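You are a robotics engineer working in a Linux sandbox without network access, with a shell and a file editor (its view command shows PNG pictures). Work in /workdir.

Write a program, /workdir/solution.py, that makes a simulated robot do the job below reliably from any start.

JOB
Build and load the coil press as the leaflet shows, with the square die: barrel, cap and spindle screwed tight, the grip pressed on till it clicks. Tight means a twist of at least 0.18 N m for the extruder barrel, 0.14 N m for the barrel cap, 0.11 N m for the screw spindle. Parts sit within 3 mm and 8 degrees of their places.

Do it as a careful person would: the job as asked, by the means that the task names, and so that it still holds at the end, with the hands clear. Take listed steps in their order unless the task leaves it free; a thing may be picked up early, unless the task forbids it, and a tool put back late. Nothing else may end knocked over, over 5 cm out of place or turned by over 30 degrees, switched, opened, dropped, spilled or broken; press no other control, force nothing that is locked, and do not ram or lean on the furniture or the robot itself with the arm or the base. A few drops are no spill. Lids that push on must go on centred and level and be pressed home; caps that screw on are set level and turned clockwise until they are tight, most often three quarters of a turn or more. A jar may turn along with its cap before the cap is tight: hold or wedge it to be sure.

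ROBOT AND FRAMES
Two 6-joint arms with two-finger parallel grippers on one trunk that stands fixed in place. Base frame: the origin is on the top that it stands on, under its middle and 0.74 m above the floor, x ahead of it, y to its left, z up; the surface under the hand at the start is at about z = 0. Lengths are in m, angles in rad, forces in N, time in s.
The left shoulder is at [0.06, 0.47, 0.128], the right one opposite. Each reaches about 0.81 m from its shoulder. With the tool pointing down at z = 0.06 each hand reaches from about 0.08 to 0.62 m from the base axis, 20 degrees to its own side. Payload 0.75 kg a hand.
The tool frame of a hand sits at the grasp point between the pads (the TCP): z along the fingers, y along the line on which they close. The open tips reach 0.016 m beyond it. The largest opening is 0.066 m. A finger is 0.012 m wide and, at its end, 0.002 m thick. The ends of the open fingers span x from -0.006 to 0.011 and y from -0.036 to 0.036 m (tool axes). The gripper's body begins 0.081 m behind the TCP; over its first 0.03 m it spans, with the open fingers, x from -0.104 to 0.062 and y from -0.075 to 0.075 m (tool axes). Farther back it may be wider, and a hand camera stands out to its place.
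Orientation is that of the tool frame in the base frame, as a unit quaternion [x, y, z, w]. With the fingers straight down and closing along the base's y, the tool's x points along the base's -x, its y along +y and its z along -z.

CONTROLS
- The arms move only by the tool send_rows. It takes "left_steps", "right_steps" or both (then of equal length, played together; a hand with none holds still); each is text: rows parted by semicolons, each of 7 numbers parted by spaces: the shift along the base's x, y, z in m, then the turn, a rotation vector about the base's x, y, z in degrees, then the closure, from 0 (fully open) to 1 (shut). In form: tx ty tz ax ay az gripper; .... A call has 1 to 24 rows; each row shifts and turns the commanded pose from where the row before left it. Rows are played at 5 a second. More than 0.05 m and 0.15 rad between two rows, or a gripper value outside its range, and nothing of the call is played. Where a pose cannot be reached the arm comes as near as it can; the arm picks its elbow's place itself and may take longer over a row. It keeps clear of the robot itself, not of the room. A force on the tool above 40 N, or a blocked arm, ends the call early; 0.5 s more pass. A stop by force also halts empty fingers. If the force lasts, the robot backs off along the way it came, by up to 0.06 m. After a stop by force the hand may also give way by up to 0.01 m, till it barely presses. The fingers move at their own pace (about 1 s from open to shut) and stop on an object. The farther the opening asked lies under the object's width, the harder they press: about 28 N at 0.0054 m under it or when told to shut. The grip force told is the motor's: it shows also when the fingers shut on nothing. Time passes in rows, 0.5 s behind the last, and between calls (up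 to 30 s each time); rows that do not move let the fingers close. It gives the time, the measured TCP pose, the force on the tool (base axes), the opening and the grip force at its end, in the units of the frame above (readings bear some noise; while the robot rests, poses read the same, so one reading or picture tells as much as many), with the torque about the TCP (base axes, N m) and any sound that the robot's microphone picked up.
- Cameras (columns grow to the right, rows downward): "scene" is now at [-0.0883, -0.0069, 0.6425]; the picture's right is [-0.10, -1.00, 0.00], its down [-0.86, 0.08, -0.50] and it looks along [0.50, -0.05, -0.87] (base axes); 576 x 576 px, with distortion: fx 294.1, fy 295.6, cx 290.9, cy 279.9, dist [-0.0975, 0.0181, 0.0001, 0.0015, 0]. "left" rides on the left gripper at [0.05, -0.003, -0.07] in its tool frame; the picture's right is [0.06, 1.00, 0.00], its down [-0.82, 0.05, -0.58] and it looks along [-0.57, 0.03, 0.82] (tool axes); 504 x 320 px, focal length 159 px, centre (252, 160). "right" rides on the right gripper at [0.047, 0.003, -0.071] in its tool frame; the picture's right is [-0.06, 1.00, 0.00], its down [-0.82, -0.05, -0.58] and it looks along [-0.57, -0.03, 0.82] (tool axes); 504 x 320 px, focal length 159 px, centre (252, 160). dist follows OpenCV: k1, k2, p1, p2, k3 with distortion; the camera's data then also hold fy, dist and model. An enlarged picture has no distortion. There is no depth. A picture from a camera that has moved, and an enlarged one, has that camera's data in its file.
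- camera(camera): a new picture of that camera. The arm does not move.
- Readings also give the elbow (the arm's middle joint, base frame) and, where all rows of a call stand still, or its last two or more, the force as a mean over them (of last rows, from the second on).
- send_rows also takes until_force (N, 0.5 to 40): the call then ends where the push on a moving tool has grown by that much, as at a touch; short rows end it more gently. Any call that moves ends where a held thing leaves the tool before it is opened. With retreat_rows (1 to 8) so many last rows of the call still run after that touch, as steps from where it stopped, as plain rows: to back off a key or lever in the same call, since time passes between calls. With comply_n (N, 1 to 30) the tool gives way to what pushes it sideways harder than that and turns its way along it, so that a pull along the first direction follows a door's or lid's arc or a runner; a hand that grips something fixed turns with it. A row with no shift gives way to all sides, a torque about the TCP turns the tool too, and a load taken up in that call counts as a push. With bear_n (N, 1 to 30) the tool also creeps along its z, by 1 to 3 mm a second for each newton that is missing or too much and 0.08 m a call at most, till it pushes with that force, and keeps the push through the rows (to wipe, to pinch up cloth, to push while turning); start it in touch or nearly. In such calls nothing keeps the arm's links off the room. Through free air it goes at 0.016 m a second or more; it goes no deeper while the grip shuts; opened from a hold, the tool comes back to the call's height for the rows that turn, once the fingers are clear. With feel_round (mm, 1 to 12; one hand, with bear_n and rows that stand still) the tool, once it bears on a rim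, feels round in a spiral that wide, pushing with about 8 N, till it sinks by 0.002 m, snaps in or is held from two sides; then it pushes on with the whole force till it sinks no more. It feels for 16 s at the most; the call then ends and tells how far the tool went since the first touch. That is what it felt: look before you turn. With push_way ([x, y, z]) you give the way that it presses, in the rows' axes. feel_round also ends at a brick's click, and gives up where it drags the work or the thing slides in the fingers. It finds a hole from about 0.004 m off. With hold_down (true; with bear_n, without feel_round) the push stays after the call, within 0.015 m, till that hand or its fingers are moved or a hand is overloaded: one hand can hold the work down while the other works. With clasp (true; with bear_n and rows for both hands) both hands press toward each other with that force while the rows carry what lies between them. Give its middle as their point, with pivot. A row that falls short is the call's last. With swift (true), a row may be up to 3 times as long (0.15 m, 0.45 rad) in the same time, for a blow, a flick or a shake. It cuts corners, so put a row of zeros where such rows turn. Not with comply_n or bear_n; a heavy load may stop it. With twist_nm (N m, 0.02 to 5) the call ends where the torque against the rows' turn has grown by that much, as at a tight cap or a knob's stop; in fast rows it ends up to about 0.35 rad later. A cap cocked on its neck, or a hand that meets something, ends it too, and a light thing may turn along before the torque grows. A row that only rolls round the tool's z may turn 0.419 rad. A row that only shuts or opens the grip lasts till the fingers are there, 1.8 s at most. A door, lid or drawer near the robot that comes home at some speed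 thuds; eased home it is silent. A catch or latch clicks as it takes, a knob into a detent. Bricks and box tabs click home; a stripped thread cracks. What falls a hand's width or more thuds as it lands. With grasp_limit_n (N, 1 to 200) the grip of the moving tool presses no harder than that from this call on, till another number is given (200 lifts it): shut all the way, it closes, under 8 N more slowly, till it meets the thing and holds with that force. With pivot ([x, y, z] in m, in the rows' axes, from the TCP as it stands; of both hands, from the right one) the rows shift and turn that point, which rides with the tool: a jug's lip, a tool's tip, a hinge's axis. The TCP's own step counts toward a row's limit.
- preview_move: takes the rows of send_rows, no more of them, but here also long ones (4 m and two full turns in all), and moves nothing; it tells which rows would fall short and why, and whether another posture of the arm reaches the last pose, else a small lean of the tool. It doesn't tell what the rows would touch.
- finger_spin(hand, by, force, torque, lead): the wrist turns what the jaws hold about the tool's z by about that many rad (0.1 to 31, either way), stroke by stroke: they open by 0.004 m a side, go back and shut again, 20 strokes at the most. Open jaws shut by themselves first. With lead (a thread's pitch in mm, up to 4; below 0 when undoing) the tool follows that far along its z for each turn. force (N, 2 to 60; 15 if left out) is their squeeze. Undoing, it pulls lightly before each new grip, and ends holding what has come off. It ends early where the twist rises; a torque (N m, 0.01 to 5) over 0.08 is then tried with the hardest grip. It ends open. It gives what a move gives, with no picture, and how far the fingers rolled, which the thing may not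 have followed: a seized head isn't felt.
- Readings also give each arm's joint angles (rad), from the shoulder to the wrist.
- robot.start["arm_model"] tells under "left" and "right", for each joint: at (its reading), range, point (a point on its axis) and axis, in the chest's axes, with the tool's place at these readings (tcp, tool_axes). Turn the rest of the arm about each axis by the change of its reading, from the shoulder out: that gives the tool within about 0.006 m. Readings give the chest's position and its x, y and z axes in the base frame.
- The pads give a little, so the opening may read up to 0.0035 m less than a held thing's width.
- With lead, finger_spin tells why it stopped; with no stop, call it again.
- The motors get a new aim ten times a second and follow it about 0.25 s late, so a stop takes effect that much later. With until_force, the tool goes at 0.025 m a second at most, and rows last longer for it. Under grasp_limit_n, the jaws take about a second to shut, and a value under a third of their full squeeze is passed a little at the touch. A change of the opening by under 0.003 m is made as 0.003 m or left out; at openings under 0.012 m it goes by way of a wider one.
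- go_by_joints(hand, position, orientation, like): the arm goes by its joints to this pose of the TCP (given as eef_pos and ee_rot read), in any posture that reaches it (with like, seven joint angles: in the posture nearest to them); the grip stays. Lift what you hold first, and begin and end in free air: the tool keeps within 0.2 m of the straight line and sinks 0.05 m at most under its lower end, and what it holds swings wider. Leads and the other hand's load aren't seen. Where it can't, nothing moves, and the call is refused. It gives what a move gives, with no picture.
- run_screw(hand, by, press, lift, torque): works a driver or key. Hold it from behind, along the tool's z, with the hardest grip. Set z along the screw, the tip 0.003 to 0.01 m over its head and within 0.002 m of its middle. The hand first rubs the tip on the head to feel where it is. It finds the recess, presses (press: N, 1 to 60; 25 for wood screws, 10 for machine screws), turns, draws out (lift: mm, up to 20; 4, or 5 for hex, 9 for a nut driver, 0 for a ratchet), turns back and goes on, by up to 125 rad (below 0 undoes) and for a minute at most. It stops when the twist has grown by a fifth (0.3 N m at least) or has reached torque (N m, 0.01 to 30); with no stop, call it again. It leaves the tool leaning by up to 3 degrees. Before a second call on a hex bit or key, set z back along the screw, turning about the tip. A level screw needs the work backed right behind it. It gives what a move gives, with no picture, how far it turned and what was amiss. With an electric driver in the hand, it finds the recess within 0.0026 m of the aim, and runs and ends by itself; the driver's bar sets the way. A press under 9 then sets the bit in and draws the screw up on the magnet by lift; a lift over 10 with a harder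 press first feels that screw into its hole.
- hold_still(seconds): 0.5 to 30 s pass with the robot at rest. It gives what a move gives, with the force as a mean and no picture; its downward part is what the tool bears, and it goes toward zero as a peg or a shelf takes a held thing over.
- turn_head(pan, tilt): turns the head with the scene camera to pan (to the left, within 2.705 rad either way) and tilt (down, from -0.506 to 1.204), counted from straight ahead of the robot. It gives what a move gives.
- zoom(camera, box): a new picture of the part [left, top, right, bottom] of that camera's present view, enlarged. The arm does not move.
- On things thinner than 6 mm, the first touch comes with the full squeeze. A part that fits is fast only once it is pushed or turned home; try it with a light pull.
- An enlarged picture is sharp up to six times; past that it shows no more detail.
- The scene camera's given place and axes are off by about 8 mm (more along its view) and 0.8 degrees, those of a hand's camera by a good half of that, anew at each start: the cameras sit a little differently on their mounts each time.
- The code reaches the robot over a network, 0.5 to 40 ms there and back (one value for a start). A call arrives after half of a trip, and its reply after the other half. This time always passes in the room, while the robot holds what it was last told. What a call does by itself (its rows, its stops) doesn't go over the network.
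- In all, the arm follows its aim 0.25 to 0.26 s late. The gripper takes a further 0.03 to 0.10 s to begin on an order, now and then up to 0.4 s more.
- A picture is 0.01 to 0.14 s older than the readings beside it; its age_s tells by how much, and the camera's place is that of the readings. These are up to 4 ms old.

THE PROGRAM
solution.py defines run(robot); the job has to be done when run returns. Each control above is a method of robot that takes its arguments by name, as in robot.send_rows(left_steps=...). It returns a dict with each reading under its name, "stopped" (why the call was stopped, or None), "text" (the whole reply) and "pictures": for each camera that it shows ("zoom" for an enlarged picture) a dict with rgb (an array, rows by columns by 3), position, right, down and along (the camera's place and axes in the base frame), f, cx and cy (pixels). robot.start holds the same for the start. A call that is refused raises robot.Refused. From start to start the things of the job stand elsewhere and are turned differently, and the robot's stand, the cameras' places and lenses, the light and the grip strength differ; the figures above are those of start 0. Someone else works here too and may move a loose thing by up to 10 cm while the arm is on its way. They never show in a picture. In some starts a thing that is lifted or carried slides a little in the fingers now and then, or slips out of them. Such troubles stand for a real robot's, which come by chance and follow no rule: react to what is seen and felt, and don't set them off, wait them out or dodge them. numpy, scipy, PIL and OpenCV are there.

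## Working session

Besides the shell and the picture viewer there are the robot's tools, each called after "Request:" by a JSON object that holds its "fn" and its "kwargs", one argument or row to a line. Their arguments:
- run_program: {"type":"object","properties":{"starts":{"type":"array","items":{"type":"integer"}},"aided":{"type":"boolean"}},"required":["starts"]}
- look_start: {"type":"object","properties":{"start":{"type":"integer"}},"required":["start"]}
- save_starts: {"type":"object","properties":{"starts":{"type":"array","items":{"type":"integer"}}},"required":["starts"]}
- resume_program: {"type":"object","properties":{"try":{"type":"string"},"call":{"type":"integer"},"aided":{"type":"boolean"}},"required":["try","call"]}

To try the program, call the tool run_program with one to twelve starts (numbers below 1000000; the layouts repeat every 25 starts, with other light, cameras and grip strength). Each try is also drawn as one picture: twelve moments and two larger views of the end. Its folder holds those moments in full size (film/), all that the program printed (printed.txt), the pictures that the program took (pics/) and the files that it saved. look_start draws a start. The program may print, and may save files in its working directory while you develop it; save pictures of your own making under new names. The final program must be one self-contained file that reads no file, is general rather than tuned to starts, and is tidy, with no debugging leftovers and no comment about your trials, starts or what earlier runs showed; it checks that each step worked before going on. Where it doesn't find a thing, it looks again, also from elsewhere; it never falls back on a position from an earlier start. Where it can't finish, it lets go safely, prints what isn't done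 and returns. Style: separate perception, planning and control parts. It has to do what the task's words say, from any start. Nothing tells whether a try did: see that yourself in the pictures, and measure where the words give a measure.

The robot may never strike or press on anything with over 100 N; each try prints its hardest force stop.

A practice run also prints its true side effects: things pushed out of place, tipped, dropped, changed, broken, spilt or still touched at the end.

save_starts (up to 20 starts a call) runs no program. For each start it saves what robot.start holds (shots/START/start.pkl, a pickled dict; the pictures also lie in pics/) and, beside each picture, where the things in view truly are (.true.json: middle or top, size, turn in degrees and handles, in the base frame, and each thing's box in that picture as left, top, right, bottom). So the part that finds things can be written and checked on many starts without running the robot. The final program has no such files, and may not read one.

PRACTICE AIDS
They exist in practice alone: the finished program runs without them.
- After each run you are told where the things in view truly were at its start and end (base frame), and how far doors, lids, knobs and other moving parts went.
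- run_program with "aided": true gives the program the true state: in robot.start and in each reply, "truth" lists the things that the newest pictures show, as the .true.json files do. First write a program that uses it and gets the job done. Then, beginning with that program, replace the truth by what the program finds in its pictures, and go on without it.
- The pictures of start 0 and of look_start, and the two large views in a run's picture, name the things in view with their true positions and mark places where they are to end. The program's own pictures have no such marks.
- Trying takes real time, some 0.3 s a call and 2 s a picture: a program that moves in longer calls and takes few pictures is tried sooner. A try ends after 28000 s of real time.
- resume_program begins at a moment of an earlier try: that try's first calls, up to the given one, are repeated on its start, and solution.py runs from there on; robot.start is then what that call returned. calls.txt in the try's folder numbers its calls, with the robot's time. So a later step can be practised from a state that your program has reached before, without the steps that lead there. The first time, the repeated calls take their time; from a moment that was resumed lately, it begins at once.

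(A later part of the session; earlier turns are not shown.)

```bash
cd /workdir && ls && wc -l src/*.py && cat src/p0_head.py src/p1_models.py
```

```text
build.py
cr.py
exp
grid.py
jl.py
lg.py
mont.py
pics
runs
shots
sl.py
solution.py
src
start0
tab.py
view
    52 src/dev.py
    39 src/dv.py
   123 src/dv2.py
    64 src/dv3.py
    42 src/dv4.py
    80 src/dv5.py
    30 src/kin.py
   115 src/p0_head.py
   261 src/p1_models.py
   455 src/p2_vision.py
   392 src/p3_planning.py
   223 src/p4_control.py
   310 src/p5_job.py
   260 src/p6_build.py
  2016 src/prog.py
   103 src/vis0.py
  4565 total
"""Builds and loads the coil press as its leaflet shows.

Parts of this file: geometry, part models, perception, planning, control, the job.
Lengths are in m and angles in rad, except in the part models, which are in mm.
"""
from dataclasses import dataclass, replace
from functools import cached_property
from itertools import product

import cv2
import numpy as np
from scipy.optimize import least_squares
from scipy.spatial.distance import cdist
from scipy.spatial.transform import Rotation


class Trouble(Exception):
    """A step did not work out; the message says what was seen or felt."""


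# ======================================================================================
# Geometry
# ======================================================================================

X, Y, Z = np.eye(3)


def rot(vector):
    return Rotation.from_rotvec(vector).as_matrix()


def rotvec(matrix):
    return Rotation.from_matrix(matrix).as_rotvec()


def rot_y(angle):
    c, s = np.cos(angle), np.sin(angle)
    return np.array([[c, 0, s], [0, 1, 0], [-s, 0, c]])


def rot_z(angle):
    c, s = np.cos(angle), np.sin(angle)
    return np.array([[c, -s, 0], [s, c, 0], [0, 0, 1]])


def norm(vector):
    return float(np.linalg.norm(vector))


def unit(vector):
    return np.asarray(vector, float) / (norm(vector) + 1e-12)


def wrap(angle, period=2 * np.pi):
    return (angle + period / 2) % period - period / 2


def angle_between(a, b):
    return float(np.arccos(np.clip(unit(a) @ unit(b), -1, 1)))


def turn_onto(a, b):
    """The least rotation that takes direction a to direction b."""
    axis = np.cross(a, b)
    if norm(axis) < 1e-9:
        axis = np.cross(a, X if abs(unit(a)[0]) < 0.9 else Y)
    return rot(unit(axis) * angle_between(a, b))


def around(count, start=0.0):
    return start + np.arange(count) * 2 * np.pi / count


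def heading(azimuth):
    return np.array([np.cos(azimuth), np.sin(azimuth), 0.0])


class Pose:
    """A rigid transform: rotation R, then shift p."""

    def __init__(self, R=None, p=(0, 0, 0)):
        self.R = np.eye(3) if R is None else R
        self.p = np.array(p, float)

    def __matmul__(self, other):
        return Pose(self.R @ other.R, self.p + self.R @ other.p)

    def __call__(self, points):
        return np.asarray(points) @ self.R.T + self.p

    @property
    def inv(self):
        return Pose(self.R.T, -self.R.T @ self.p)

    @property
    def axis(self):
        return self.R[:, 2]

    @property
    def yaw(self):
        return float(np.arctan2(self.R[1, 0], self.R[0, 0]))

    def at(self, height):
        """The point that far along the pose's own z."""
        return self.p + height * self.axis

    def shifted(self, shift):
        return Pose(self.R, self.p + shift)

    def turned(self, R, about):
        return Pose(R @ self.R, about + R @ (self.p - about))

    def toward(self, other, share):
        return Pose(rot(share * rotvec(other.R @ self.R.T)) @ self.R,
                    self.p + share * (other.p - self.p))


# ======================================================================================
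# Part models (mm; origin on the axis at the lower end, z up as built in)
# ======================================================================================

class Shape:
    """A body of tubes and boxes, with the edges that a picture of it shows.

    tubes: (z0, z1, inner radius, outer radius); boxes: (low corner, high corner);
    circles: (z, radius); ribs: circles that show only from close by;
    flanks: (z0, z1, radius) of outlines; lines: (end, end);
    screen: another shape in the same frame that may hide these edges.
    """

    def __init__(self, tubes=(), boxes=(), circles=(), ribs=(), flanks=(), lines=(), screen=None):
        self.screen = screen
        self.ribs = np.reshape(ribs, (-1, 2)) / 1000
        self.tubes = np.reshape(tubes, (-1, 4)) / 1000
        self.boxes = np.reshape(boxes, (-1, 2, 3)) / 1000
        self.circles = np.reshape(circles, (-1, 2)) / 1000
        self.flanks = np.reshape(flanks, (-1, 3)) / 1000
        self.lines = np.reshape(lines, (-1, 2, 3)) / 1000

    def contains(self, points, skin=0.0003):
        radius, z = np.hypot(points[..., 0], points[..., 1]), points[..., 2]
        inside = np.zeros(z.shape, bool)
        for z0, z1, inner, outer in self.tubes:
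            inside |= ((z > z0 + skin) & (z < z1 - skin) & (radius < outer - skin)
                       & (radius >= (inner + skin if inner else 0)))
        for low, high in self.boxes:
            inside |= ((points > low + skin) & (points < high - skin)).all(-1)
        return inside | self.screen.contains(points) if self.screen else inside

    def distance(self, points):
        """Signed distance of points from the body, its bores counted as filled."""
        radius, z = np.hypot(points[:, 0], points[:, 1]), points[:, 2]
        excess = [np.column_stack([radius - outer, np.maximum(z0 - z, z - z1)])
                  for z0, z1, _, outer in self.tubes]
        excess += [np.maximum(low - points, points - high) for low, high in self.boxes]
        return np.min([np.linalg.norm(np.maximum(e, 0), axis=1) + np.minimum(e.max(1), 0)
                       for e in excess], axis=0)

    def edges(self, eye, step, close=False):
        """Points and tangents of the edges that can be seen from the point eye."""
        points, tangents, lines = [], [], list(self.lines)
        for z, radius in [*self.circles, *self.ribs] if close else self.circles:
            a = around(max(8, int(2 * np.pi * radius / step)))
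            points.append(np.column_stack([radius * np.cos(a), radius * np.sin(a), z + 0 * a]))
            tangents.append(np.column_stack([-np.sin(a), np.cos(a), 0 * a]))
        for z0, z1, radius in self.flanks:
            spread = np.arccos(radius / max(np.hypot(eye[0], eye[1]), radius))
            for side in (-spread, spread) if spread > 0.2 else ():
                foot = radius * heading(np.arctan2(eye[1], eye[0]) + side)
                lines.append((foot + z0 * Z, foot + z1 * Z))
        for a, b in lines:
            count = max(2, int(norm(b - a) / step))
            points.append(a + np.outer((np.arange(count) + 0.5) / count, b - a))
            tangents.append(np.tile(unit(b - a), (count, 1)))
        points, tangents = np.vstack(points), np.vstack(tangents)
        rays = eye - points
        rays /= np.linalg.norm(rays, axis=1, keepdims=True)
        reach = 0.0008 * 1.16 ** np.arange(34)
        seen = ~self.contains(points[:, None] + rays[:, None] * reach[:, None]).any(1)
        return points[seen], tangents[seen]

    @cached_property
    def hull(self):
        """Points that span the body."""
        points = [outer * heading(a) + z * Z for z0, z1, _, outer in self.tubes
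                  for z in (z0, z1) for a in around(16)]
        points += [(x, y, z) for box in self.boxes
                   for x in box[:, 0] for y in box[:, 1] for z in box[:, 2]]
        return np.array(points)

    @cached_property
    def bounds(self):
        return self.hull.min(0), self.hull.max(0)

    @cached_property
    def core(self):
        """Points well inside the tubes: from any side they show the body's colour."""
        return np.array([(0.65 * outer + 0.35 * inner) * heading(a) + (z0 + k * (z1 - z0)) * Z
                         for z0, z1, inner, outer in self.tubes
                         for k in (0.25, 0.75) for a in around(8, k)])


class Heap:
    """Cloths on the table, as mounds over the covered cells of a grid."""

    def __init__(self, covered, cell):
        covered = covered.astype(np.uint8)
        outside, inside = (cv2.distanceTransform(m, cv2.DIST_L2, 5) for m in (1 - covered, covered))
        self.beyond, self.cell = (outside - inside) * cell, cell
        self.bounds = np.zeros(3), np.array([*np.multiply(covered.shape, cell), 0.12])

    def distance(self, points):
        cells = np.clip((points[:, :2] / self.cell).astype(int), 0, np.subtract(self.beyond.shape, 1))
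        beyond = self.beyond[cells[:, 0], cells[:, 1]]
        return np.max([beyond, 0.7 * (points[:, 2] - 0.03 + beyond), points[:, 2] - 0.12], axis=0)


def stacked(layers, screens=()):
    """One shape out of (shape, height in m) pairs on a common axis, screened by further ones."""
    def gather(name, upward):
        return 1000 * np.concatenate([getattr(shape, name) + height * np.array(upward)
                                      for shape, height in layers])

    return Shape(gather("tubes", (1, 1, 0, 0)), gather("boxes", Z), gather("circles", (1, 0)),
                 gather("ribs", (1, 0)), gather("flanks", (1, 1, 0)), gather("lines", Z),
                 stacked(screens) if screens else None)


def rectangle(x, y, z):
    corners = [(-x, -y, z), (x, -y, z), (x, y, z), (-x, y, z)]
    return list(zip(corners, corners[1:] + corners[:1]))


def block(x, y, z):
    """An upright box with its origin in the middle of its foot."""
    posts = [((a, b, 0), (a, b, z)) for a in (-x, x) for b in (-y, y)]
    return Shape(boxes=[((-x, -y, 0), (x, y, z))],
                 lines=rectangle(x, y, 0) + rectangle(x, y, z) + posts)


def slug(height, chamfer, bands=()):
    low, high, face = chamfer, height - chamfer, 16 - chamfer
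    return Shape(tubes=[(0, height, 0, face), (low, high, 0, 16)], flanks=[(low, high, 16)],
                 circles=[(0, face), (height, face)] + [(z, 16) for z in (low, high, *bands)])


@dataclass(frozen=True)
class Thread:
    pitch: float            # m
    tight: float            # the twist that counts as tight, N m
    squeeze: float          # a grip that slips only well beyond that twist, N


@dataclass(frozen=True, eq=False)
class Part:
    name: str
    colour: str
    shape: Shape
    width: float = 0        # between the fingers when it is held (m, like the next four)
    hold: float = 0         # height of the finger tips on it then
    entry: float = 0        # height over the stand's foot at which its lower end enters
    seat: float = 0         # the same once it is built in
    sink: float = 0         # how far the hand goes down past the entry
    tip: float = 0          # tilt that leads it in; below 0 if it goes over the part beneath
    squeeze: float = 200    # most that the grip may press, N
    thread: Thread = None
    two_way: bool = False   # either end may be the top

    @property
    def height(self):
        return float(self.shape.bounds[1][2])

    @property
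    def stands(self):
        """Whether it rests on its end when loose."""
        return self.height < 0.05

    @property
    def lies(self):
        """Whether it can rest on its side."""
        return self.height > 0.6 * self.width > 0.01

    def middle(self, pose):
        return pose.at(self.height / 2)


STAND = Part("stand", "brass", Shape(
    tubes=[(41, 50, 11.8, 35), (50, 64.9, 11.8, 21.5), (64.9, 68, 19.1, 21.6)],
    boxes=[((-75, -55, 0), (75, 55, 13.5)), ((32, -24.5, 0), (46, 24.5, 49)),
           ((-46, -24.5, 0), (-32, 24.5, 49))],
    circles=[(68, 21.57), (68, 19.13), (64.9, 11.84), (64.9, 19.13), (50, 35), (41, 35),
             (50, 21.4)]))
RING = Part("sealing ring", "red", Shape(
    tubes=[(0, 4.9, 22.3, 28)], circles=[(4.9, 28), (4.9, 22.3), (0, 28), (0, 22.3)]),
    0.0057, 0.001, 0.068, 0.050, 0.006, -0.2, squeeze=20, two_way=True)
DIE = Part("square die", "brass", Shape(
    tubes=[(0, 9, 0, 18.5)], circles=[(9, 18.5), (0, 18.5)], lines=rectangle(6.7, 6.7, 9)),
    0.037, 0.0035, 0.068, 0.065, 0.008, 0.15, two_way=True)
BARREL = Part("extruder barrel", "steel", Shape(
    tubes=[(0, 23, 22.1, 26.8), (19, 95, 17.3, 21)], flanks=[(0, 23, 27.1), (23, 85, 21)],
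    circles=[(0, 26.9), (0, 22.1), (23, 26.9), (23, 21), (95, 21), (95, 17.3)]),
    0.042, 0.042, 0.068, 0.0545, 0.01, -0.14, thread=Thread(0.003, 0.18, 20))
RED_PLUG = Part("terracotta clay plug", "clay", slug(24, 2),
                0.032, 0.009, 0.150, 0.074, 0.007, 0.2, squeeze=4, two_way=True)
WHITE_PLUG = Part("white clay plug", "white", slug(24, 2),
                  0.032, 0.009, 0.150, 0.098, 0.007, 0.2, squeeze=4, two_way=True)
PISTON = Part("extruder piston", "blue", slug(20, 1.6, (8.4, 11.6)),
              0.032, 0.008, 0.150, 0.122, 0.007, 0.2, two_way=True)
CAP = Part("barrel cap", "brass", Shape(
    tubes=[(0, 22, 6.4, 26.5)], flanks=[(0, 22, 26.7)], circles=[(22, 26.5), (22, 6.4), (0, 26.5)]),
    0.053, 0.007, 0.150, 0.138, 0.01, -0.14, thread=Thread(0.003, 0.14, 18))
SPINDLE = Part("screw spindle", "steel", Shape(
    tubes=[(0, 4, 0, 2.4), (3.2, 50, 0, 5.2), (50.2, 64, 0, 13.7), (50.2, 78, 0, 4.9)],
    circles=[(0, 2.5), (50.6, 13.6), (63.5, 13.6), (77.7, 4.2)],
    flanks=[(4, 48, 5.5), (51, 63, 14), (64, 76.5, 5)],
    ribs=[(z + 3.97 * i, radius) for i in range(11) for z, radius in ((3.2, 5.1), (5.1, 5.87))]),
    0.028, 0.052, 0.160, 0.142, 0.01, thread=Thread(0.004, 0.11, 26))
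GRIP = Part("black hand grip", "black", Shape(
    tubes=[(2, 18, 0, 27.6), (0, 20, 0, 25.9)], circles=[(20, 26.1), (0, 26.1)],
    flanks=[(3, 17, 28.5)]), 0.056, 0.006, 0.220, 0.205, 0.016, -0.1)
ORDER = [RING, DIE, BARREL, RED_PLUG, WHITE_PLUG, PISTON, CAP, SPINDLE, GRIP]

BOARD = Part("ware board", None, block(340, 130, 12))
BLOCK = Part("wooden block", "wood", Shape(
    tubes=[(0, 28, 6, 20)], boxes=[((-20, -20, 0), (20, 20, 28))], circles=[(28, 6.5)],
    lines=1000 * block(20, 20, 28).lines), 0.05)
ROUND_DIE = Part("round die", "steel", Shape(
    tubes=[(0, 9, 0, 18.5)], circles=[(9, 18.5), (0, 18.5), (9, 6.5)]), 0.037)
STRAP_DIE = Part("strap die", "black", Shape(
    tubes=[(0, 9, 0, 18.5)], circles=[(9, 18.5), (0, 18.5)]), 0.037)
BYSTANDERS = [BLOCK, ROUND_DIE, STRAP_DIE]
RAILS = {part: Part("rails", None, block(26, 26, 8)) for part in (RING, DIE)}
LEAFLET = Part("leaflet", None, Shape(
    boxes=[((-215, -100 + i * 16.5, 0), (215, -72 + i * 16.5, 27 + i * 27)) for i in range(10)]))
LEAFLET_EDGES = Shape(
    boxes=[((-210, -96, 0), (210, 96, 0.1))],
    lines=rectangle(210, 96, 3) + [((-210, 57, 264), (210, 57, 264))]
    + [((x, -96, 3), (x, 57, 264)) for x in (-210, 210)])
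MAST = Part("camera mast", None, Shape(tubes=[(0, 700, 0, 30), (0, 40, 0, 52)]))

# A finger's cross sections in the tool frame: z, lowest and highest x, and the inner and
# outer y beyond half of the opening.
FINGER = np.array([(16, -1.3, 8.6, 0, 1.8), (8, -4, 10.2, 0.7, 5.3), (-2, -7.5, 12.2, 1.7, 9.7),
                   (-15, -12, 14.9, 3, 15.3), (-30, -17, 17, 4.4, 28),
                   (-45, -22.5, 19, 5.8, 42), (-60, -28, 21, 7, 42)]) / 1000
PINCH = np.array([0.0036, 0, 0.012])    # midway between the pads


def finger_points(opening, side):
    return np.array([(x, side * (opening / 2 + y), z) for z, *across in FINGER
                     for x in across[:2] for y in across[2:]])


def finger_outline(opening):
    """The edges of both fingers as the hand's camera sees them."""
    corners = np.array([(8.6, 0.03, 15.97), (-1.26, -0.1, 15.58), (-20.65, 5.38, -40),
                        (8.64, 1.6, 15.97), (14.89, 15.31, -15)]) + 500 * opening * Y
    lines = corners[[(0, 1), (1, 2), (3, 4), (0, 3)],]
    return Shape(boxes=[((0, 0, 0), (0.1, 0.1, 0.1))], lines=[*lines, *lines * [1, -1, 1]])


def ends(part, pose):
    """A part's pose, also seen from its other end if that may be the top."""
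    return [pose, pose @ Pose(rot_y(np.pi), part.height * Z)][:1 + part.two_way]


def attitudes(part, middle):
    """Poses in which a loose part may rest with its middle at a point."""
    axes = []
    if part is not SPINDLE:
        axes += [Z] + [unit(Z + 0.45 * heading(a)) for a in around(8) if part in ORDER]
    if part.lies:
        axes += [unit(heading(a) + rise * Z) for a in around(24)[:12 if part.two_way else 24]
                 for rise in {BARREL: (-0.08,), SPINDLE: (0, 0.2)}.get(part, (0,))]
    return [Pose(turn_onto(Z, axis) @ rot_z(yaw), middle - axis * part.height / 2)
            for axis in axes for yaw in (around(5) / 4 if len(part.shape.lines) else [0])]
```

```bash
cd /workdir && cat src/p2_vision.py
```

```text
# ======================================================================================
# Perception
# ======================================================================================

# Mean and spread of log(R/G), log(G/B) and log brightness over the picture's median.
COLOURS = {
    "brass": ((0.39, 1.10, 0.0), (0.14, 0.33, 3.0)),
    "red": ((1.05, 0.30, 0.0), (0.22, 0.17, 3.0)),
    "clay": ((0.78, 0.55, 0.0), (0.12, 0.14, 3.0)),
    "blue": ((-0.30, -0.45, 0.0), (0.25, 0.28, 3.0)),
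    "green": ((-0.08, 0.28, -0.5), (0.09, 0.13, 0.8)),
    "white": ((0.12, 0.23, 0.45), (0.06, 0.08, 0.45)),
    "steel": ((0.18, 0.27, 0.0), (0.2, 0.22, 3.0)),
    "black": ((0.17, 0.2, -1.4), (0.2, 0.25, 0.45)),
    "wood": ((0.52, 0.68, 0.0), (0.09, 0.14, 3.0)),
}
TABLE_HUE = np.float32([0.21, 0.32])

# How far a fit may stray from its guess: along the frame's axes, and about them.
FREE = np.array([0.02, 0.02, 0.02, 0.2, 0.2, 0.2])
CLOSE = np.array([0.004, 0.004, 0.004, 0.2, 0.2, 0.2])
RESTING = np.array([0.02, 0.02, 0.004, 0.2, 0.2, 0.2])
UPRIGHT = np.array([0.02, 0.02, 0.02, 0.005, 0.005, 0.2])
FLAT = np.array([0.05, 0.05, 0.002, 0.005, 0.005, 0.2])


class View:
    """An undistorted picture and the pose of its camera in the working frame."""

    def __init__(self, picture, pose=None):
        self.rgb = picture["rgb"]
        self.f = picture["f"]
        self.centre = np.array([picture["cx"], picture["cy"]]) - 0.5
        self.pose = pose or camera_pose(picture)
        self.size = np.array(self.rgb.shape[1::-1])
        self.free = np.ones(self.rgb.shape[:2], np.uint8)
        self._maps = {}

    def project(self, points):
        local = (np.asarray(points) - self.pose.p) @ self.pose.R
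        return self.f * local[..., :2] / np.maximum(local[..., 2:], 1e-3) + self.centre

    @property
    def matrix(self):
        return np.array([[self.f, 0, self.centre[0]], [0, self.f, self.centre[1]], [0, 0, 1]])

    def ray(self, pixel):
        return self.pose.R @ np.append((np.asarray(pixel) - self.centre) / self.f, 1)

    def on_level(self, pixel, height):
        ray = self.ray(pixel)
        return self.pose.p + ray * (height - self.pose.p[2]) / ray[2]

    def pixel_size(self, point):
        return float((point - self.pose.p) @ self.pose.axis) / self.f

    def hide(self, points, margin=4):
        """Ignore from now on what lies behind the convex body that the points span."""
        hull = cv2.convexHull(np.clip(self.project(points), -9000, 9000).astype(np.int32))
        cv2.fillConvexPoly(self.free, hull, 0)
        cv2.polylines(self.free, [hull], True, 0, 2 * margin)
        self._maps = {}

    def hide_body(self, shape, pose, margin=4):
        for z0, z1, _, outer in shape.tubes:
            self.hide(pose([outer * heading(a) + z * Z for a in around(16) for z in (z0, z1)]), margin)
        for box in shape.boxes:
            self.hide(pose(list(product(*box.T))), margin)

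    def hide_mask(self, mask, margin=4):
        self.free[cv2.dilate(mask, np.ones((2 * margin + 1,) * 2)) > 0] = 0
        self._maps = {}

    def shows(self, pixels):
        within = ((pixels > 3) & (pixels < self.size - 4)).all(-1)
        x, y = np.clip(np.round(pixels).astype(int), 0, self.size - 1).T
        return within & (self.free[y, x] > 0)

    @cached_property
    def tone(self):
        return cv2.GaussianBlur(np.log(self.rgb.astype(np.float32) + 25), (0, 0), 1.0)

    @cached_property
    def chroma(self):
        level = np.log(cv2.GaussianBlur(self.rgb.astype(np.float32), (0, 0), 1.2) + 4)
        red, green, blue = cv2.split(level)
        light = np.maximum(green - np.percentile(green[::4, ::4], 60), -1.4)
        return np.dstack([red - green, green - blue, light]).astype(np.float32)

    def likeness(self, colour):
        """How well each pixel fits one of the COLOURS, from 0 to 1."""
        if colour not in self._maps:
            mean, spread = np.float32(COLOURS[colour])
            off = (((self.chroma - mean) / spread) ** 2).sum(2)
            self._maps[colour] = 1 / (1 + (off / 3) ** 2)
        return self._maps[colour]

    def oriented_edges(self, shrink):
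        """Edge evidence for eight directions of the normal, in a picture shrunk so often."""
        if shrink not in self._maps:
            small = shrunk(self.tone, shrink)
            gx, gy = cv2.Sobel(small, -1, 1, 0) / 8, cv2.Sobel(small, -1, 0, 1) / 8
            xx, yy, xy = (gx * gx).sum(2), (gy * gy).sum(2), (gx * gy).sum(2)
            hidden = shrunk(self.free.astype(np.float32), shrink) < 0.99
            maps = []
            for twice in around(8):
                along = (xx - yy) * np.cos(twice) + 2 * xy * np.sin(twice)
                evidence = np.float32(np.maximum(along, 0) ** 2 / (xx + yy + 0.03 ** 2) ** 2)
                evidence = cv2.blur(cv2.dilate(evidence, np.ones((2, 2))), (2, 2), anchor=(0, 0))
                maps.append(np.where(hidden, np.float32(0.3), evidence))
            self._maps[shrink] = maps
        return self._maps[shrink]

    def nearest_edges(self, pixels, normals, spread):
        """For each pixel, the offset along its normal to the best edge, and its strength."""
        steps = np.arange(-int(2.5 * spread) - 3, int(2.5 * spread) + 4)
        across = normals[:, ::-1] * [1, -1]
        grid = (pixels[:, None, None] + normals[:, None, None] * steps[:, None, None]
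                + across[:, None, None] * np.array([-2, 0, 2])[:, None])
        grid = grid.reshape(len(pixels), -1, 2).astype(np.float32)
        tones = cv2.remap(self.tone, grid, None, cv2.INTER_LINEAR, None, cv2.BORDER_REPLICATE)
        tones = tones.reshape(len(pixels), -1, 3, 3).mean(2)
        slope = np.linalg.norm(tones[:, 2:] - tones[:, :-2], axis=2) / 2
        before, here, after = slope[:, :-2], slope[:, 1:-1], slope[:, 2:]
        strength = ((here >= before) & (here > after)) * here ** 2 / (here ** 2 + 0.025 ** 2)
        best = (strength * np.exp(-0.5 * (steps[2:-2] / spread) ** 2)).argmax(1)
        pick = np.arange(len(pixels)), best
        bend = np.minimum(before[pick] - 2 * here[pick] + after[pick], -1e-9)
        offsets = steps[2:-2][best] + np.clip(0.5 * (before[pick] - after[pick]) / bend, -1, 1)
        return offsets, strength[pick] * self.shows(pixels + normals * offsets[:, None])


def camera_pose(picture):
    axes = np.column_stack([picture["right"], picture["down"], picture["along"]])
    return Pose(Rotation.from_matrix(axes).as_matrix(), picture["position"])


def overhead(views, low, high, grain=0.0008):
    """Views from one place, joined to a view straight down on the table from low to high."""
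    eye = views[0].pose.p
    columns, rows = np.round((np.subtract(high, low) / grain)[::-1]).astype(int)
    cy, cx = (np.array(high) - eye[:2]) / grain
    whole = View({"rgb": np.zeros((rows, columns, 3), np.uint8), "f": eye[2] / grain,
                  "cx": cx, "cy": cy}, Pose(np.column_stack([-Y, -X, -Z]), eye))
    whole.free[:] = 0
    for view in sorted(views, key=lambda view: view.f):
        rgb = cv2.GaussianBlur(view.rgb, (0, 0), max(0.4 * view.f / whole.f, 0.3))
        warp = whole.matrix @ whole.pose.R.T @ view.pose.R @ np.linalg.inv(view.matrix)
        inside = cv2.warpPerspective(np.pad(view.free[3:-3, 3:-3], 3), warp, (columns, rows)) > 0
        whole.rgb[inside] = cv2.warpPerspective(rgb, warp, (columns, rows))[inside]
        whole.free[inside] = 1
    whole.chroma[..., :2] += TABLE_HUE - np.median(whole.chroma[whole.free > 0][::9, :2], axis=0)
    return whole


def shrunk(image, times):
    rows, columns = image.shape[0] // times, image.shape[1] // times
    return cv2.resize(image[:rows * times, :columns * times], (columns, rows),
                      interpolation=cv2.INTER_AREA)


@dataclass
class Sighting:
    pose: Pose
    edges: float = 0.0      # share of the expected edges that the picture bears out
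    colour: float = 0.0     # share of the body that has the expected colour
    all_round: float = 0.0  # like edges, but low if one side of the body is hidden or lacking

    @property
    def score(self):
        return self.all_round * (0.3 + 0.7 * self.colour)


def sectors(pixels):
    """Masks that part the pixels by their direction from the middle."""
    ways = pixels - (pixels.min(0) + pixels.max(0)) / 2
    sector = np.floor(np.arctan2(ways[:, 1], ways[:, 0]) / np.pi * 4)
    return [sector == value for value in np.unique(sector)]


def all_round(means, masks):
    """A mean of sectors' means that the weakest pull down."""
    weights = [min(mask.sum(), 10) for mask in masks]
    return np.exp(np.average(np.log(np.add(means, 0.15)), axis=0, weights=weights)) - 0.15


def edges_in_picture(view, shape, pose, spacing, ribs_below=0.0):
    """The shape's visible edge points, about spacing pixels apart: place, pixel and normal."""
    size = view.pixel_size(pose(shape.hull.mean(0)))
    points, tangents = shape.edges(pose.inv(view.pose.p), max(spacing * size, 0.0005),
                                   size < ribs_below)
    points = pose(points)
    pixels = view.project(points)
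    along = view.project(points + 1e-4 * tangents @ pose.R.T) - pixels
    along /= np.linalg.norm(along, axis=1, keepdims=True) + 1e-12
    return points, pixels, along[:, ::-1] * [1, -1]


def slide_to_match(view, shape, colour, pose, radius):
    """Shift a pose across the line of sight, by radius at most, to where it fits best."""
    middle = pose(shape.hull.mean(0))
    size = view.pixel_size(middle)
    shrink = int(np.clip(round(0.0008 / size), 1, 4))
    reach = int(min(radius / (size * shrink), 110)) + 1
    _, pixels, normals = edges_in_picture(view, shape, pose, 4 * shrink, 0.001)
    maps = view.oriented_edges(shrink)
    bins = np.round(np.arctan2(normals[:, 1], normals[:, 0]) / np.pi * 8).astype(int) % 8

    def gather(layers, places, outside):
        total = np.full((2 * reach + 1,) * 2, outside * len(places), np.float32)
        for layer, (x, y) in zip(layers, np.round((places + 0.5) / shrink - 0.5).astype(int)):
            patch = layer[max(y - reach, 0):max(y + reach + 1, 0),
                          max(x - reach, 0):max(x + reach + 1, 0)]
            top, left = max(reach - y, 0), max(reach - x, 0)
            total[top:top + patch.shape[0], left:left + patch.shape[1]] += patch - outside
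        return total / max(len(places), 1)

    masks = sectors(pixels)
    score = all_round([gather([maps[b] for b in bins[mask]], pixels[mask], 0.15) for mask in masks],
                      masks)
    if colour:
        tint = shrunk(np.where(view.free, view.likeness(colour), np.float32(0.4)), shrink)
        core = view.project(pose(shape.core))
        score *= 0.3 + 0.7 * gather([tint] * len(core), core, 0.2)
    row, column = np.unravel_index(score.argmax(), score.shape)
    pixel = view.project(middle) + shrink * np.array([column - reach, row - reach])
    shift = view.pose.p + view.ray(pixel) * size * view.f - middle
    return float(score.max()), pose.shifted(shift)


def fit_edges(view, shape, pose, spreads, prior, doubt):
    """Refine a pose until the shape's edges lie on the picture's, held loosely to a prior."""
    middle = shape.hull.mean(0)
    for spread in spreads:
        points, pixels, normals = edges_in_picture(view, shape, pose, 4, 0.00055 * (spread < 3))
        if view.shows(pixels).sum() < 8:
            break
        offsets, weights = view.nearest_edges(pixels, normals, spread)
        weights = weights * view.shows(pixels)
        local = (points - view.pose.p) @ view.pose.R
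        depth = local[:, 2:]
        slope = np.hstack([normals, -(normals * local[:, :2]).sum(1, keepdims=True) / depth])
        slope = slope * view.f / depth @ view.pose.R.T
        centre = pose(middle)
        jacobian = np.hstack([slope, np.cross(points - centre, slope)])
        pull = 2 * spread ** 2 / doubt ** 2
        wanted = np.r_[prior(middle) - centre, rotvec(prior.R @ pose.R.T)]
        step = np.zeros(6)
        for _ in range(4):
            trust = weights / (1 + ((offsets - jacobian @ step) / (0.5 * spread)) ** 2)
            step = np.linalg.solve(jacobian.T * trust @ jacobian + np.diag(pull),
                                   jacobian.T @ (trust * offsets) + pull * wanted)
        pose = pose.turned(rot(step[3:]), centre).shifted(step[:3])
    return pose


def judge(view, shape, colour, pose):
    _, pixels, normals = edges_in_picture(view, shape, pose, 3, 0.001)
    shown = view.shows(pixels)
    if shown.sum() < 8:
        return Sighting(pose)
    offsets, strength = view.nearest_edges(pixels[shown], normals[shown], 1.5)
    tint = 1.0
    if colour:
        core = view.project(pose(shape.core))
        x, y = np.round(core[view.shows(core)]).astype(int).T
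        tint = float(view.likeness(colour)[y, x].mean()) if len(x) else 0.5
    support, masks = np.full(len(pixels), 0.25), sectors(pixels)
    support[shown] = strength * np.exp(-0.5 * offsets ** 2)
    return Sighting(pose, float(support[shown].mean()), tint,
                    float(all_round([support[mask].mean() for mask in masks], masks)))


def locate(view, shape, colour, guesses, radius, doubt=FREE, keep=4):
    """The best sighting of a shape within radius of any of the guessed poses."""
    middle = shape.hull.mean(0)
    if radius > 0:
        slid = sorted((slide_to_match(view, shape, colour, guess, radius) for guess in guesses),
                      key=lambda match: -match[0])
        guesses = [pose for _, pose in slid[:keep]]
    wide = float(np.clip(0.0016 / view.pixel_size(guesses[0](middle)), 2.5, 7))

    def refine(pose, prior, first):
        spreads = np.geomspace(first, 1.3, 3 + int(first))
        return judge(view, shape, colour, fit_edges(view, shape, pose, spreads, prior, doubt)), prior

    best, prior = max((refine(pose, pose, wide) for pose in guesses), key=lambda s: s[0].score)
    # Distance and the tilt toward the camera show least, so start again from others.
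    first, centre = best.pose, best.pose(middle)
    sight = centre - view.pose.p
    hinge = unit(np.cross(first.axis, sight))
    tilts = (-0.16, -0.08, 0, 0.08, 0.16) if len(shape.ribs) and doubt is FREE else (0,)
    for share, tilt in product((-0.08, -0.045, -0.02, 0, 0.02, 0.045, 0.08), tilts):
        if abs(share) * norm(sight) < 2 * doubt[2]:
            start = first.turned(rot(tilt * hinge), centre).shifted(share * sight)
            if radius > 0:
                _, start = slide_to_match(view, shape, None, start, 0.003)
            best = max(best, refine(start, prior, max(wide / 2, 2))[0], key=lambda s: s.score)
    return best


def peaks(view, colour, size, count):
    """Pixels amid the patches, so many pixels wide, that have most of a colour and of edges."""
    size = int(np.clip(size, 5, 150))
    tint = shrunk(view.likeness(colour) * view.free, 2)
    busy = np.max(view.oriented_edges(2), axis=0) * shrunk(view.free, 2)
    worth = cv2.blur(tint, (size // 3 + 1,) * 2) * cv2.blur(busy, (size // 2 + 3,) * 2)
    found = []
    for _ in range(count):
        _, _, _, pixel = cv2.minMaxLoc(worth)
        found.append(2 * np.array(pixel))
        cv2.circle(worth, pixel, int(0.45 * size), 0, -1)
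    return found


def scan(view, part, floor):
    """The likeliest sightings of a loose part anywhere in a view; floor gives the support's height."""
    rise = min(part.height, part.width) / 2 + 0.008 * (part.height < 0.01)
    size = max(part.width, 0.036) / view.pixel_size(view.on_level(view.size / 2, 0))
    dull = part.colour in ("steel", "white")
    matches = []
    for pixel in peaks(view, part.colour, size, 20 if dull else 5):
        middle = view.on_level(pixel, floor(view.on_level(pixel, rise)) + rise)
        if view.ray(pixel)[2] < -0.3:
            matches += [slide_to_match(view, part.shape, part.colour, guess,
                                       max(0.5 * part.height, 0.025))
                        for guess in attitudes(part, middle)]
    groups = []
    for _, pose in sorted(matches, key=lambda match: -match[0]):
        near = [group for group in groups if norm(part.middle(pose) - part.middle(group[0])) < 0.025]
        if near:
            near[0].append(pose)
        elif len(groups) < 3 + dull:
            groups.append([pose])
    return [locate(view, part.shape, part.colour, group[:10 if dull else 4], 0, RESTING)
            for group in groups]


def find_parts(view, parts, floor, refuted=()):
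    """Poses of loose parts in a view, other than the (part, point) pairs known to be false.

    The parts that stand out most claim their places first and are then hidden.
    """
    places, steel = {}, [BARREL, SPINDLE, ROUND_DIE]
    tinted = [part for part in parts if part not in steel]
    for some, least in [(tinted, 0.5), *(([part], 0.4) for part in steel), (parts, 0.3)]:
        sightings = [(part, seen) for part in some if part in parts and part not in places
                     for seen in scan(view, part, floor)]
        for part, seen in sorted(sightings, key=lambda pair: -pair[1].score):
            if (part not in places and seen.score > least
                    and view.shows(view.project(seen.pose(part.shape.core))).mean() > 0.5
                    and all(other is not part or norm(part.middle(seen.pose) - point) > 0.02
                            for other, point in refuted)):
                places[part] = seen.pose
                view.hide_body(part.shape, seen.pose, 1)
    return places


def find_flat(view, shape, point, radius, step=0.06):
    """A sighting of a shape that stands flat within radius of a point, turned by up to a half turn."""
    guesses = [Pose(rot_z(yaw), point) for yaw in np.arange(0, np.pi, step)]
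    return locate(view, shape, None, guesses, radius, FLAT, keep=8)


def patches(mask, least):
    """The connected patches of a mask that have more than so many pixels, the largest first."""
    mask = cv2.morphologyEx(mask.astype(np.uint8), cv2.MORPH_OPEN, np.ones((3, 3)))
    _, labels, stats, _ = cv2.connectedComponentsWithStats(mask)
    areas = stats[1:, cv2.CC_STAT_AREA]
    return [labels == 1 + i for i in np.argsort(-areas) if areas[i] > least]


def leaflet_faces(pose):
    """The corners of the leaflet's foot and of its sheet."""
    return np.split(pose(LEAFLET_EDGES.lines.reshape(-1, 3)), [8])


def find_leaflet(table):
    """The leaflet's pose in a coarse overhead view, where it is the largest pale patch."""
    redness, yellowness = cv2.split(table.chroma[..., :2] - TABLE_HUE)
    pale = patches((redness + yellowness < -0.1) & (redness > -0.22) & (table.free > 0), 2000)
    if not pale:
        return None

    def misfit(pose):
        drawn = np.zeros(table.free.shape, np.uint8)
        for face in leaflet_faces(pose):
            cv2.fillConvexPoly(drawn, cv2.convexHull(table.project(face).astype(np.int32)), 1)
        return (drawn != pale[0]).sum()

    below = table.pose.p * [1, 1, 0]
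    ways = np.array([table.on_level(pixel, 0) for pixel in np.argwhere(pale[0])[::10, ::-1]]) - below
    middle = below + unit(ways.mean(0)) * (np.linalg.norm(ways, axis=1).min() + 0.096)
    guesses = [slide_to_match(table, LEAFLET_EDGES, None, Pose(rot_z(yaw), middle), 0.08)[1]
               for yaw in around(100)]
    return locate(table, LEAFLET_EDGES, None, sorted(guesses, key=misfit)[:4], 0, FLAT).pose


def find_stand(table, press, floor):
    """The stand in an overhead view, by its green foot and the shape that rises from it."""
    outline = stacked([(press, 0), (block(75, 55, 13.5), 0)])
    feet = [table.on_level(pixel, 0.03) for pixel in peaks(table, "green", 110, 2)]
    rough = max((find_flat(table, outline, [*foot[:2], floor(foot)], 0.04, 0.13) for foot in feet),
                key=lambda seen: seen.score)
    top = locate(table, press, None, [rough.pose], 0.025, FLAT).pose
    return max(rough, find_flat(table, outline, top.p, 0, 0.13), key=lambda seen: seen.score)


def find_cloths(table):
    """A mask of the large patches of an overhead view that are greener or bluer than wood."""
    odd = ((table.chroma[..., 0] < TABLE_HUE[0] - 0.25) & (table.free > 0)).astype(np.uint8)
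    cloths = np.zeros(odd.shape, np.uint8)
    for patch in patches(cv2.morphologyEx(odd, cv2.MORPH_CLOSE, np.ones((15, 15))), 4500):
        closed = cv2.morphologyEx(patch.astype(np.uint8), cv2.MORPH_CLOSE, np.ones((45, 45)))
        outlines, _ = cv2.findContours(closed, cv2.RETR_EXTERNAL, cv2.CHAIN_APPROX_SIMPLE)
        cv2.drawContours(cloths, outlines, -1, 1, -1)
    return cloths


def find_floor(table):
    """A mask of the rug that an overhead view shows beyond the table's edge."""
    warmth = cv2.blur(table.chroma[..., :2] - TABLE_HUE, (9, 9))
    grain = cv2.resize(cv2.blur(np.max(table.oriented_edges(2), axis=0), (9, 9)), table.size)
    rug = ((warmth > 0.04) & (warmth < 0.35)).all(2) & (grain > 0.25) & (table.free > 0)
    beyond = [patch for patch in patches(rug, 15000) if patch[:40].any() or patch[-40:].any()]
    return np.any([np.zeros(rug.shape), *beyond], axis=0).astype(np.uint8)


def find_mount(view, opening):
    """The hand camera's true pose in the tool frame, from where it sees the fingers."""
    guesses = [Pose(p=depth * view.pose.axis) for depth in np.arange(-0.02, 0.021, 0.002)]
    fingers = locate(view, finger_outline(opening), None, guesses, 0.02,
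                     np.repeat([0.006, 0.004], 3), keep=5)
    return fingers.pose.inv @ view.pose, fingers.edges


def fit_offsets(chain, sightings, stand):
    """Joint zero errors that make all sightings of the upright stand agree, and its place.

    A sighting is the joint angles as read and the stand's pose in the tool frame.
    """
    doubt = np.radians([2.5, 1.5, 1.5, 5, 4, 4])

    def misfit(unknown):
        offsets, boss = unknown[:6], unknown[6:]
        seen = [chain.forward(q + offsets) @ pose for q, pose in sightings]
        return np.concatenate([offsets / doubt, (boss - stand.at(0.06)) / [0.008, 0.008, 0.003],
                               *(np.r_[(pose.at(0.06) - boss) / 0.0007, pose.axis[:2] / 0.008]
                                 for pose in seen)])

    fit = least_squares(misfit, np.r_[np.zeros(6), stand.at(0.06)], x_scale=0.01)
    fit = least_squares(misfit, fit.x, x_scale=0.01, loss="soft_l1")
    return fit.x[:6], Pose(stand.R, fit.x[6:] - 0.06 * Z), float(np.median(np.abs(fit.fun[9:])))
```

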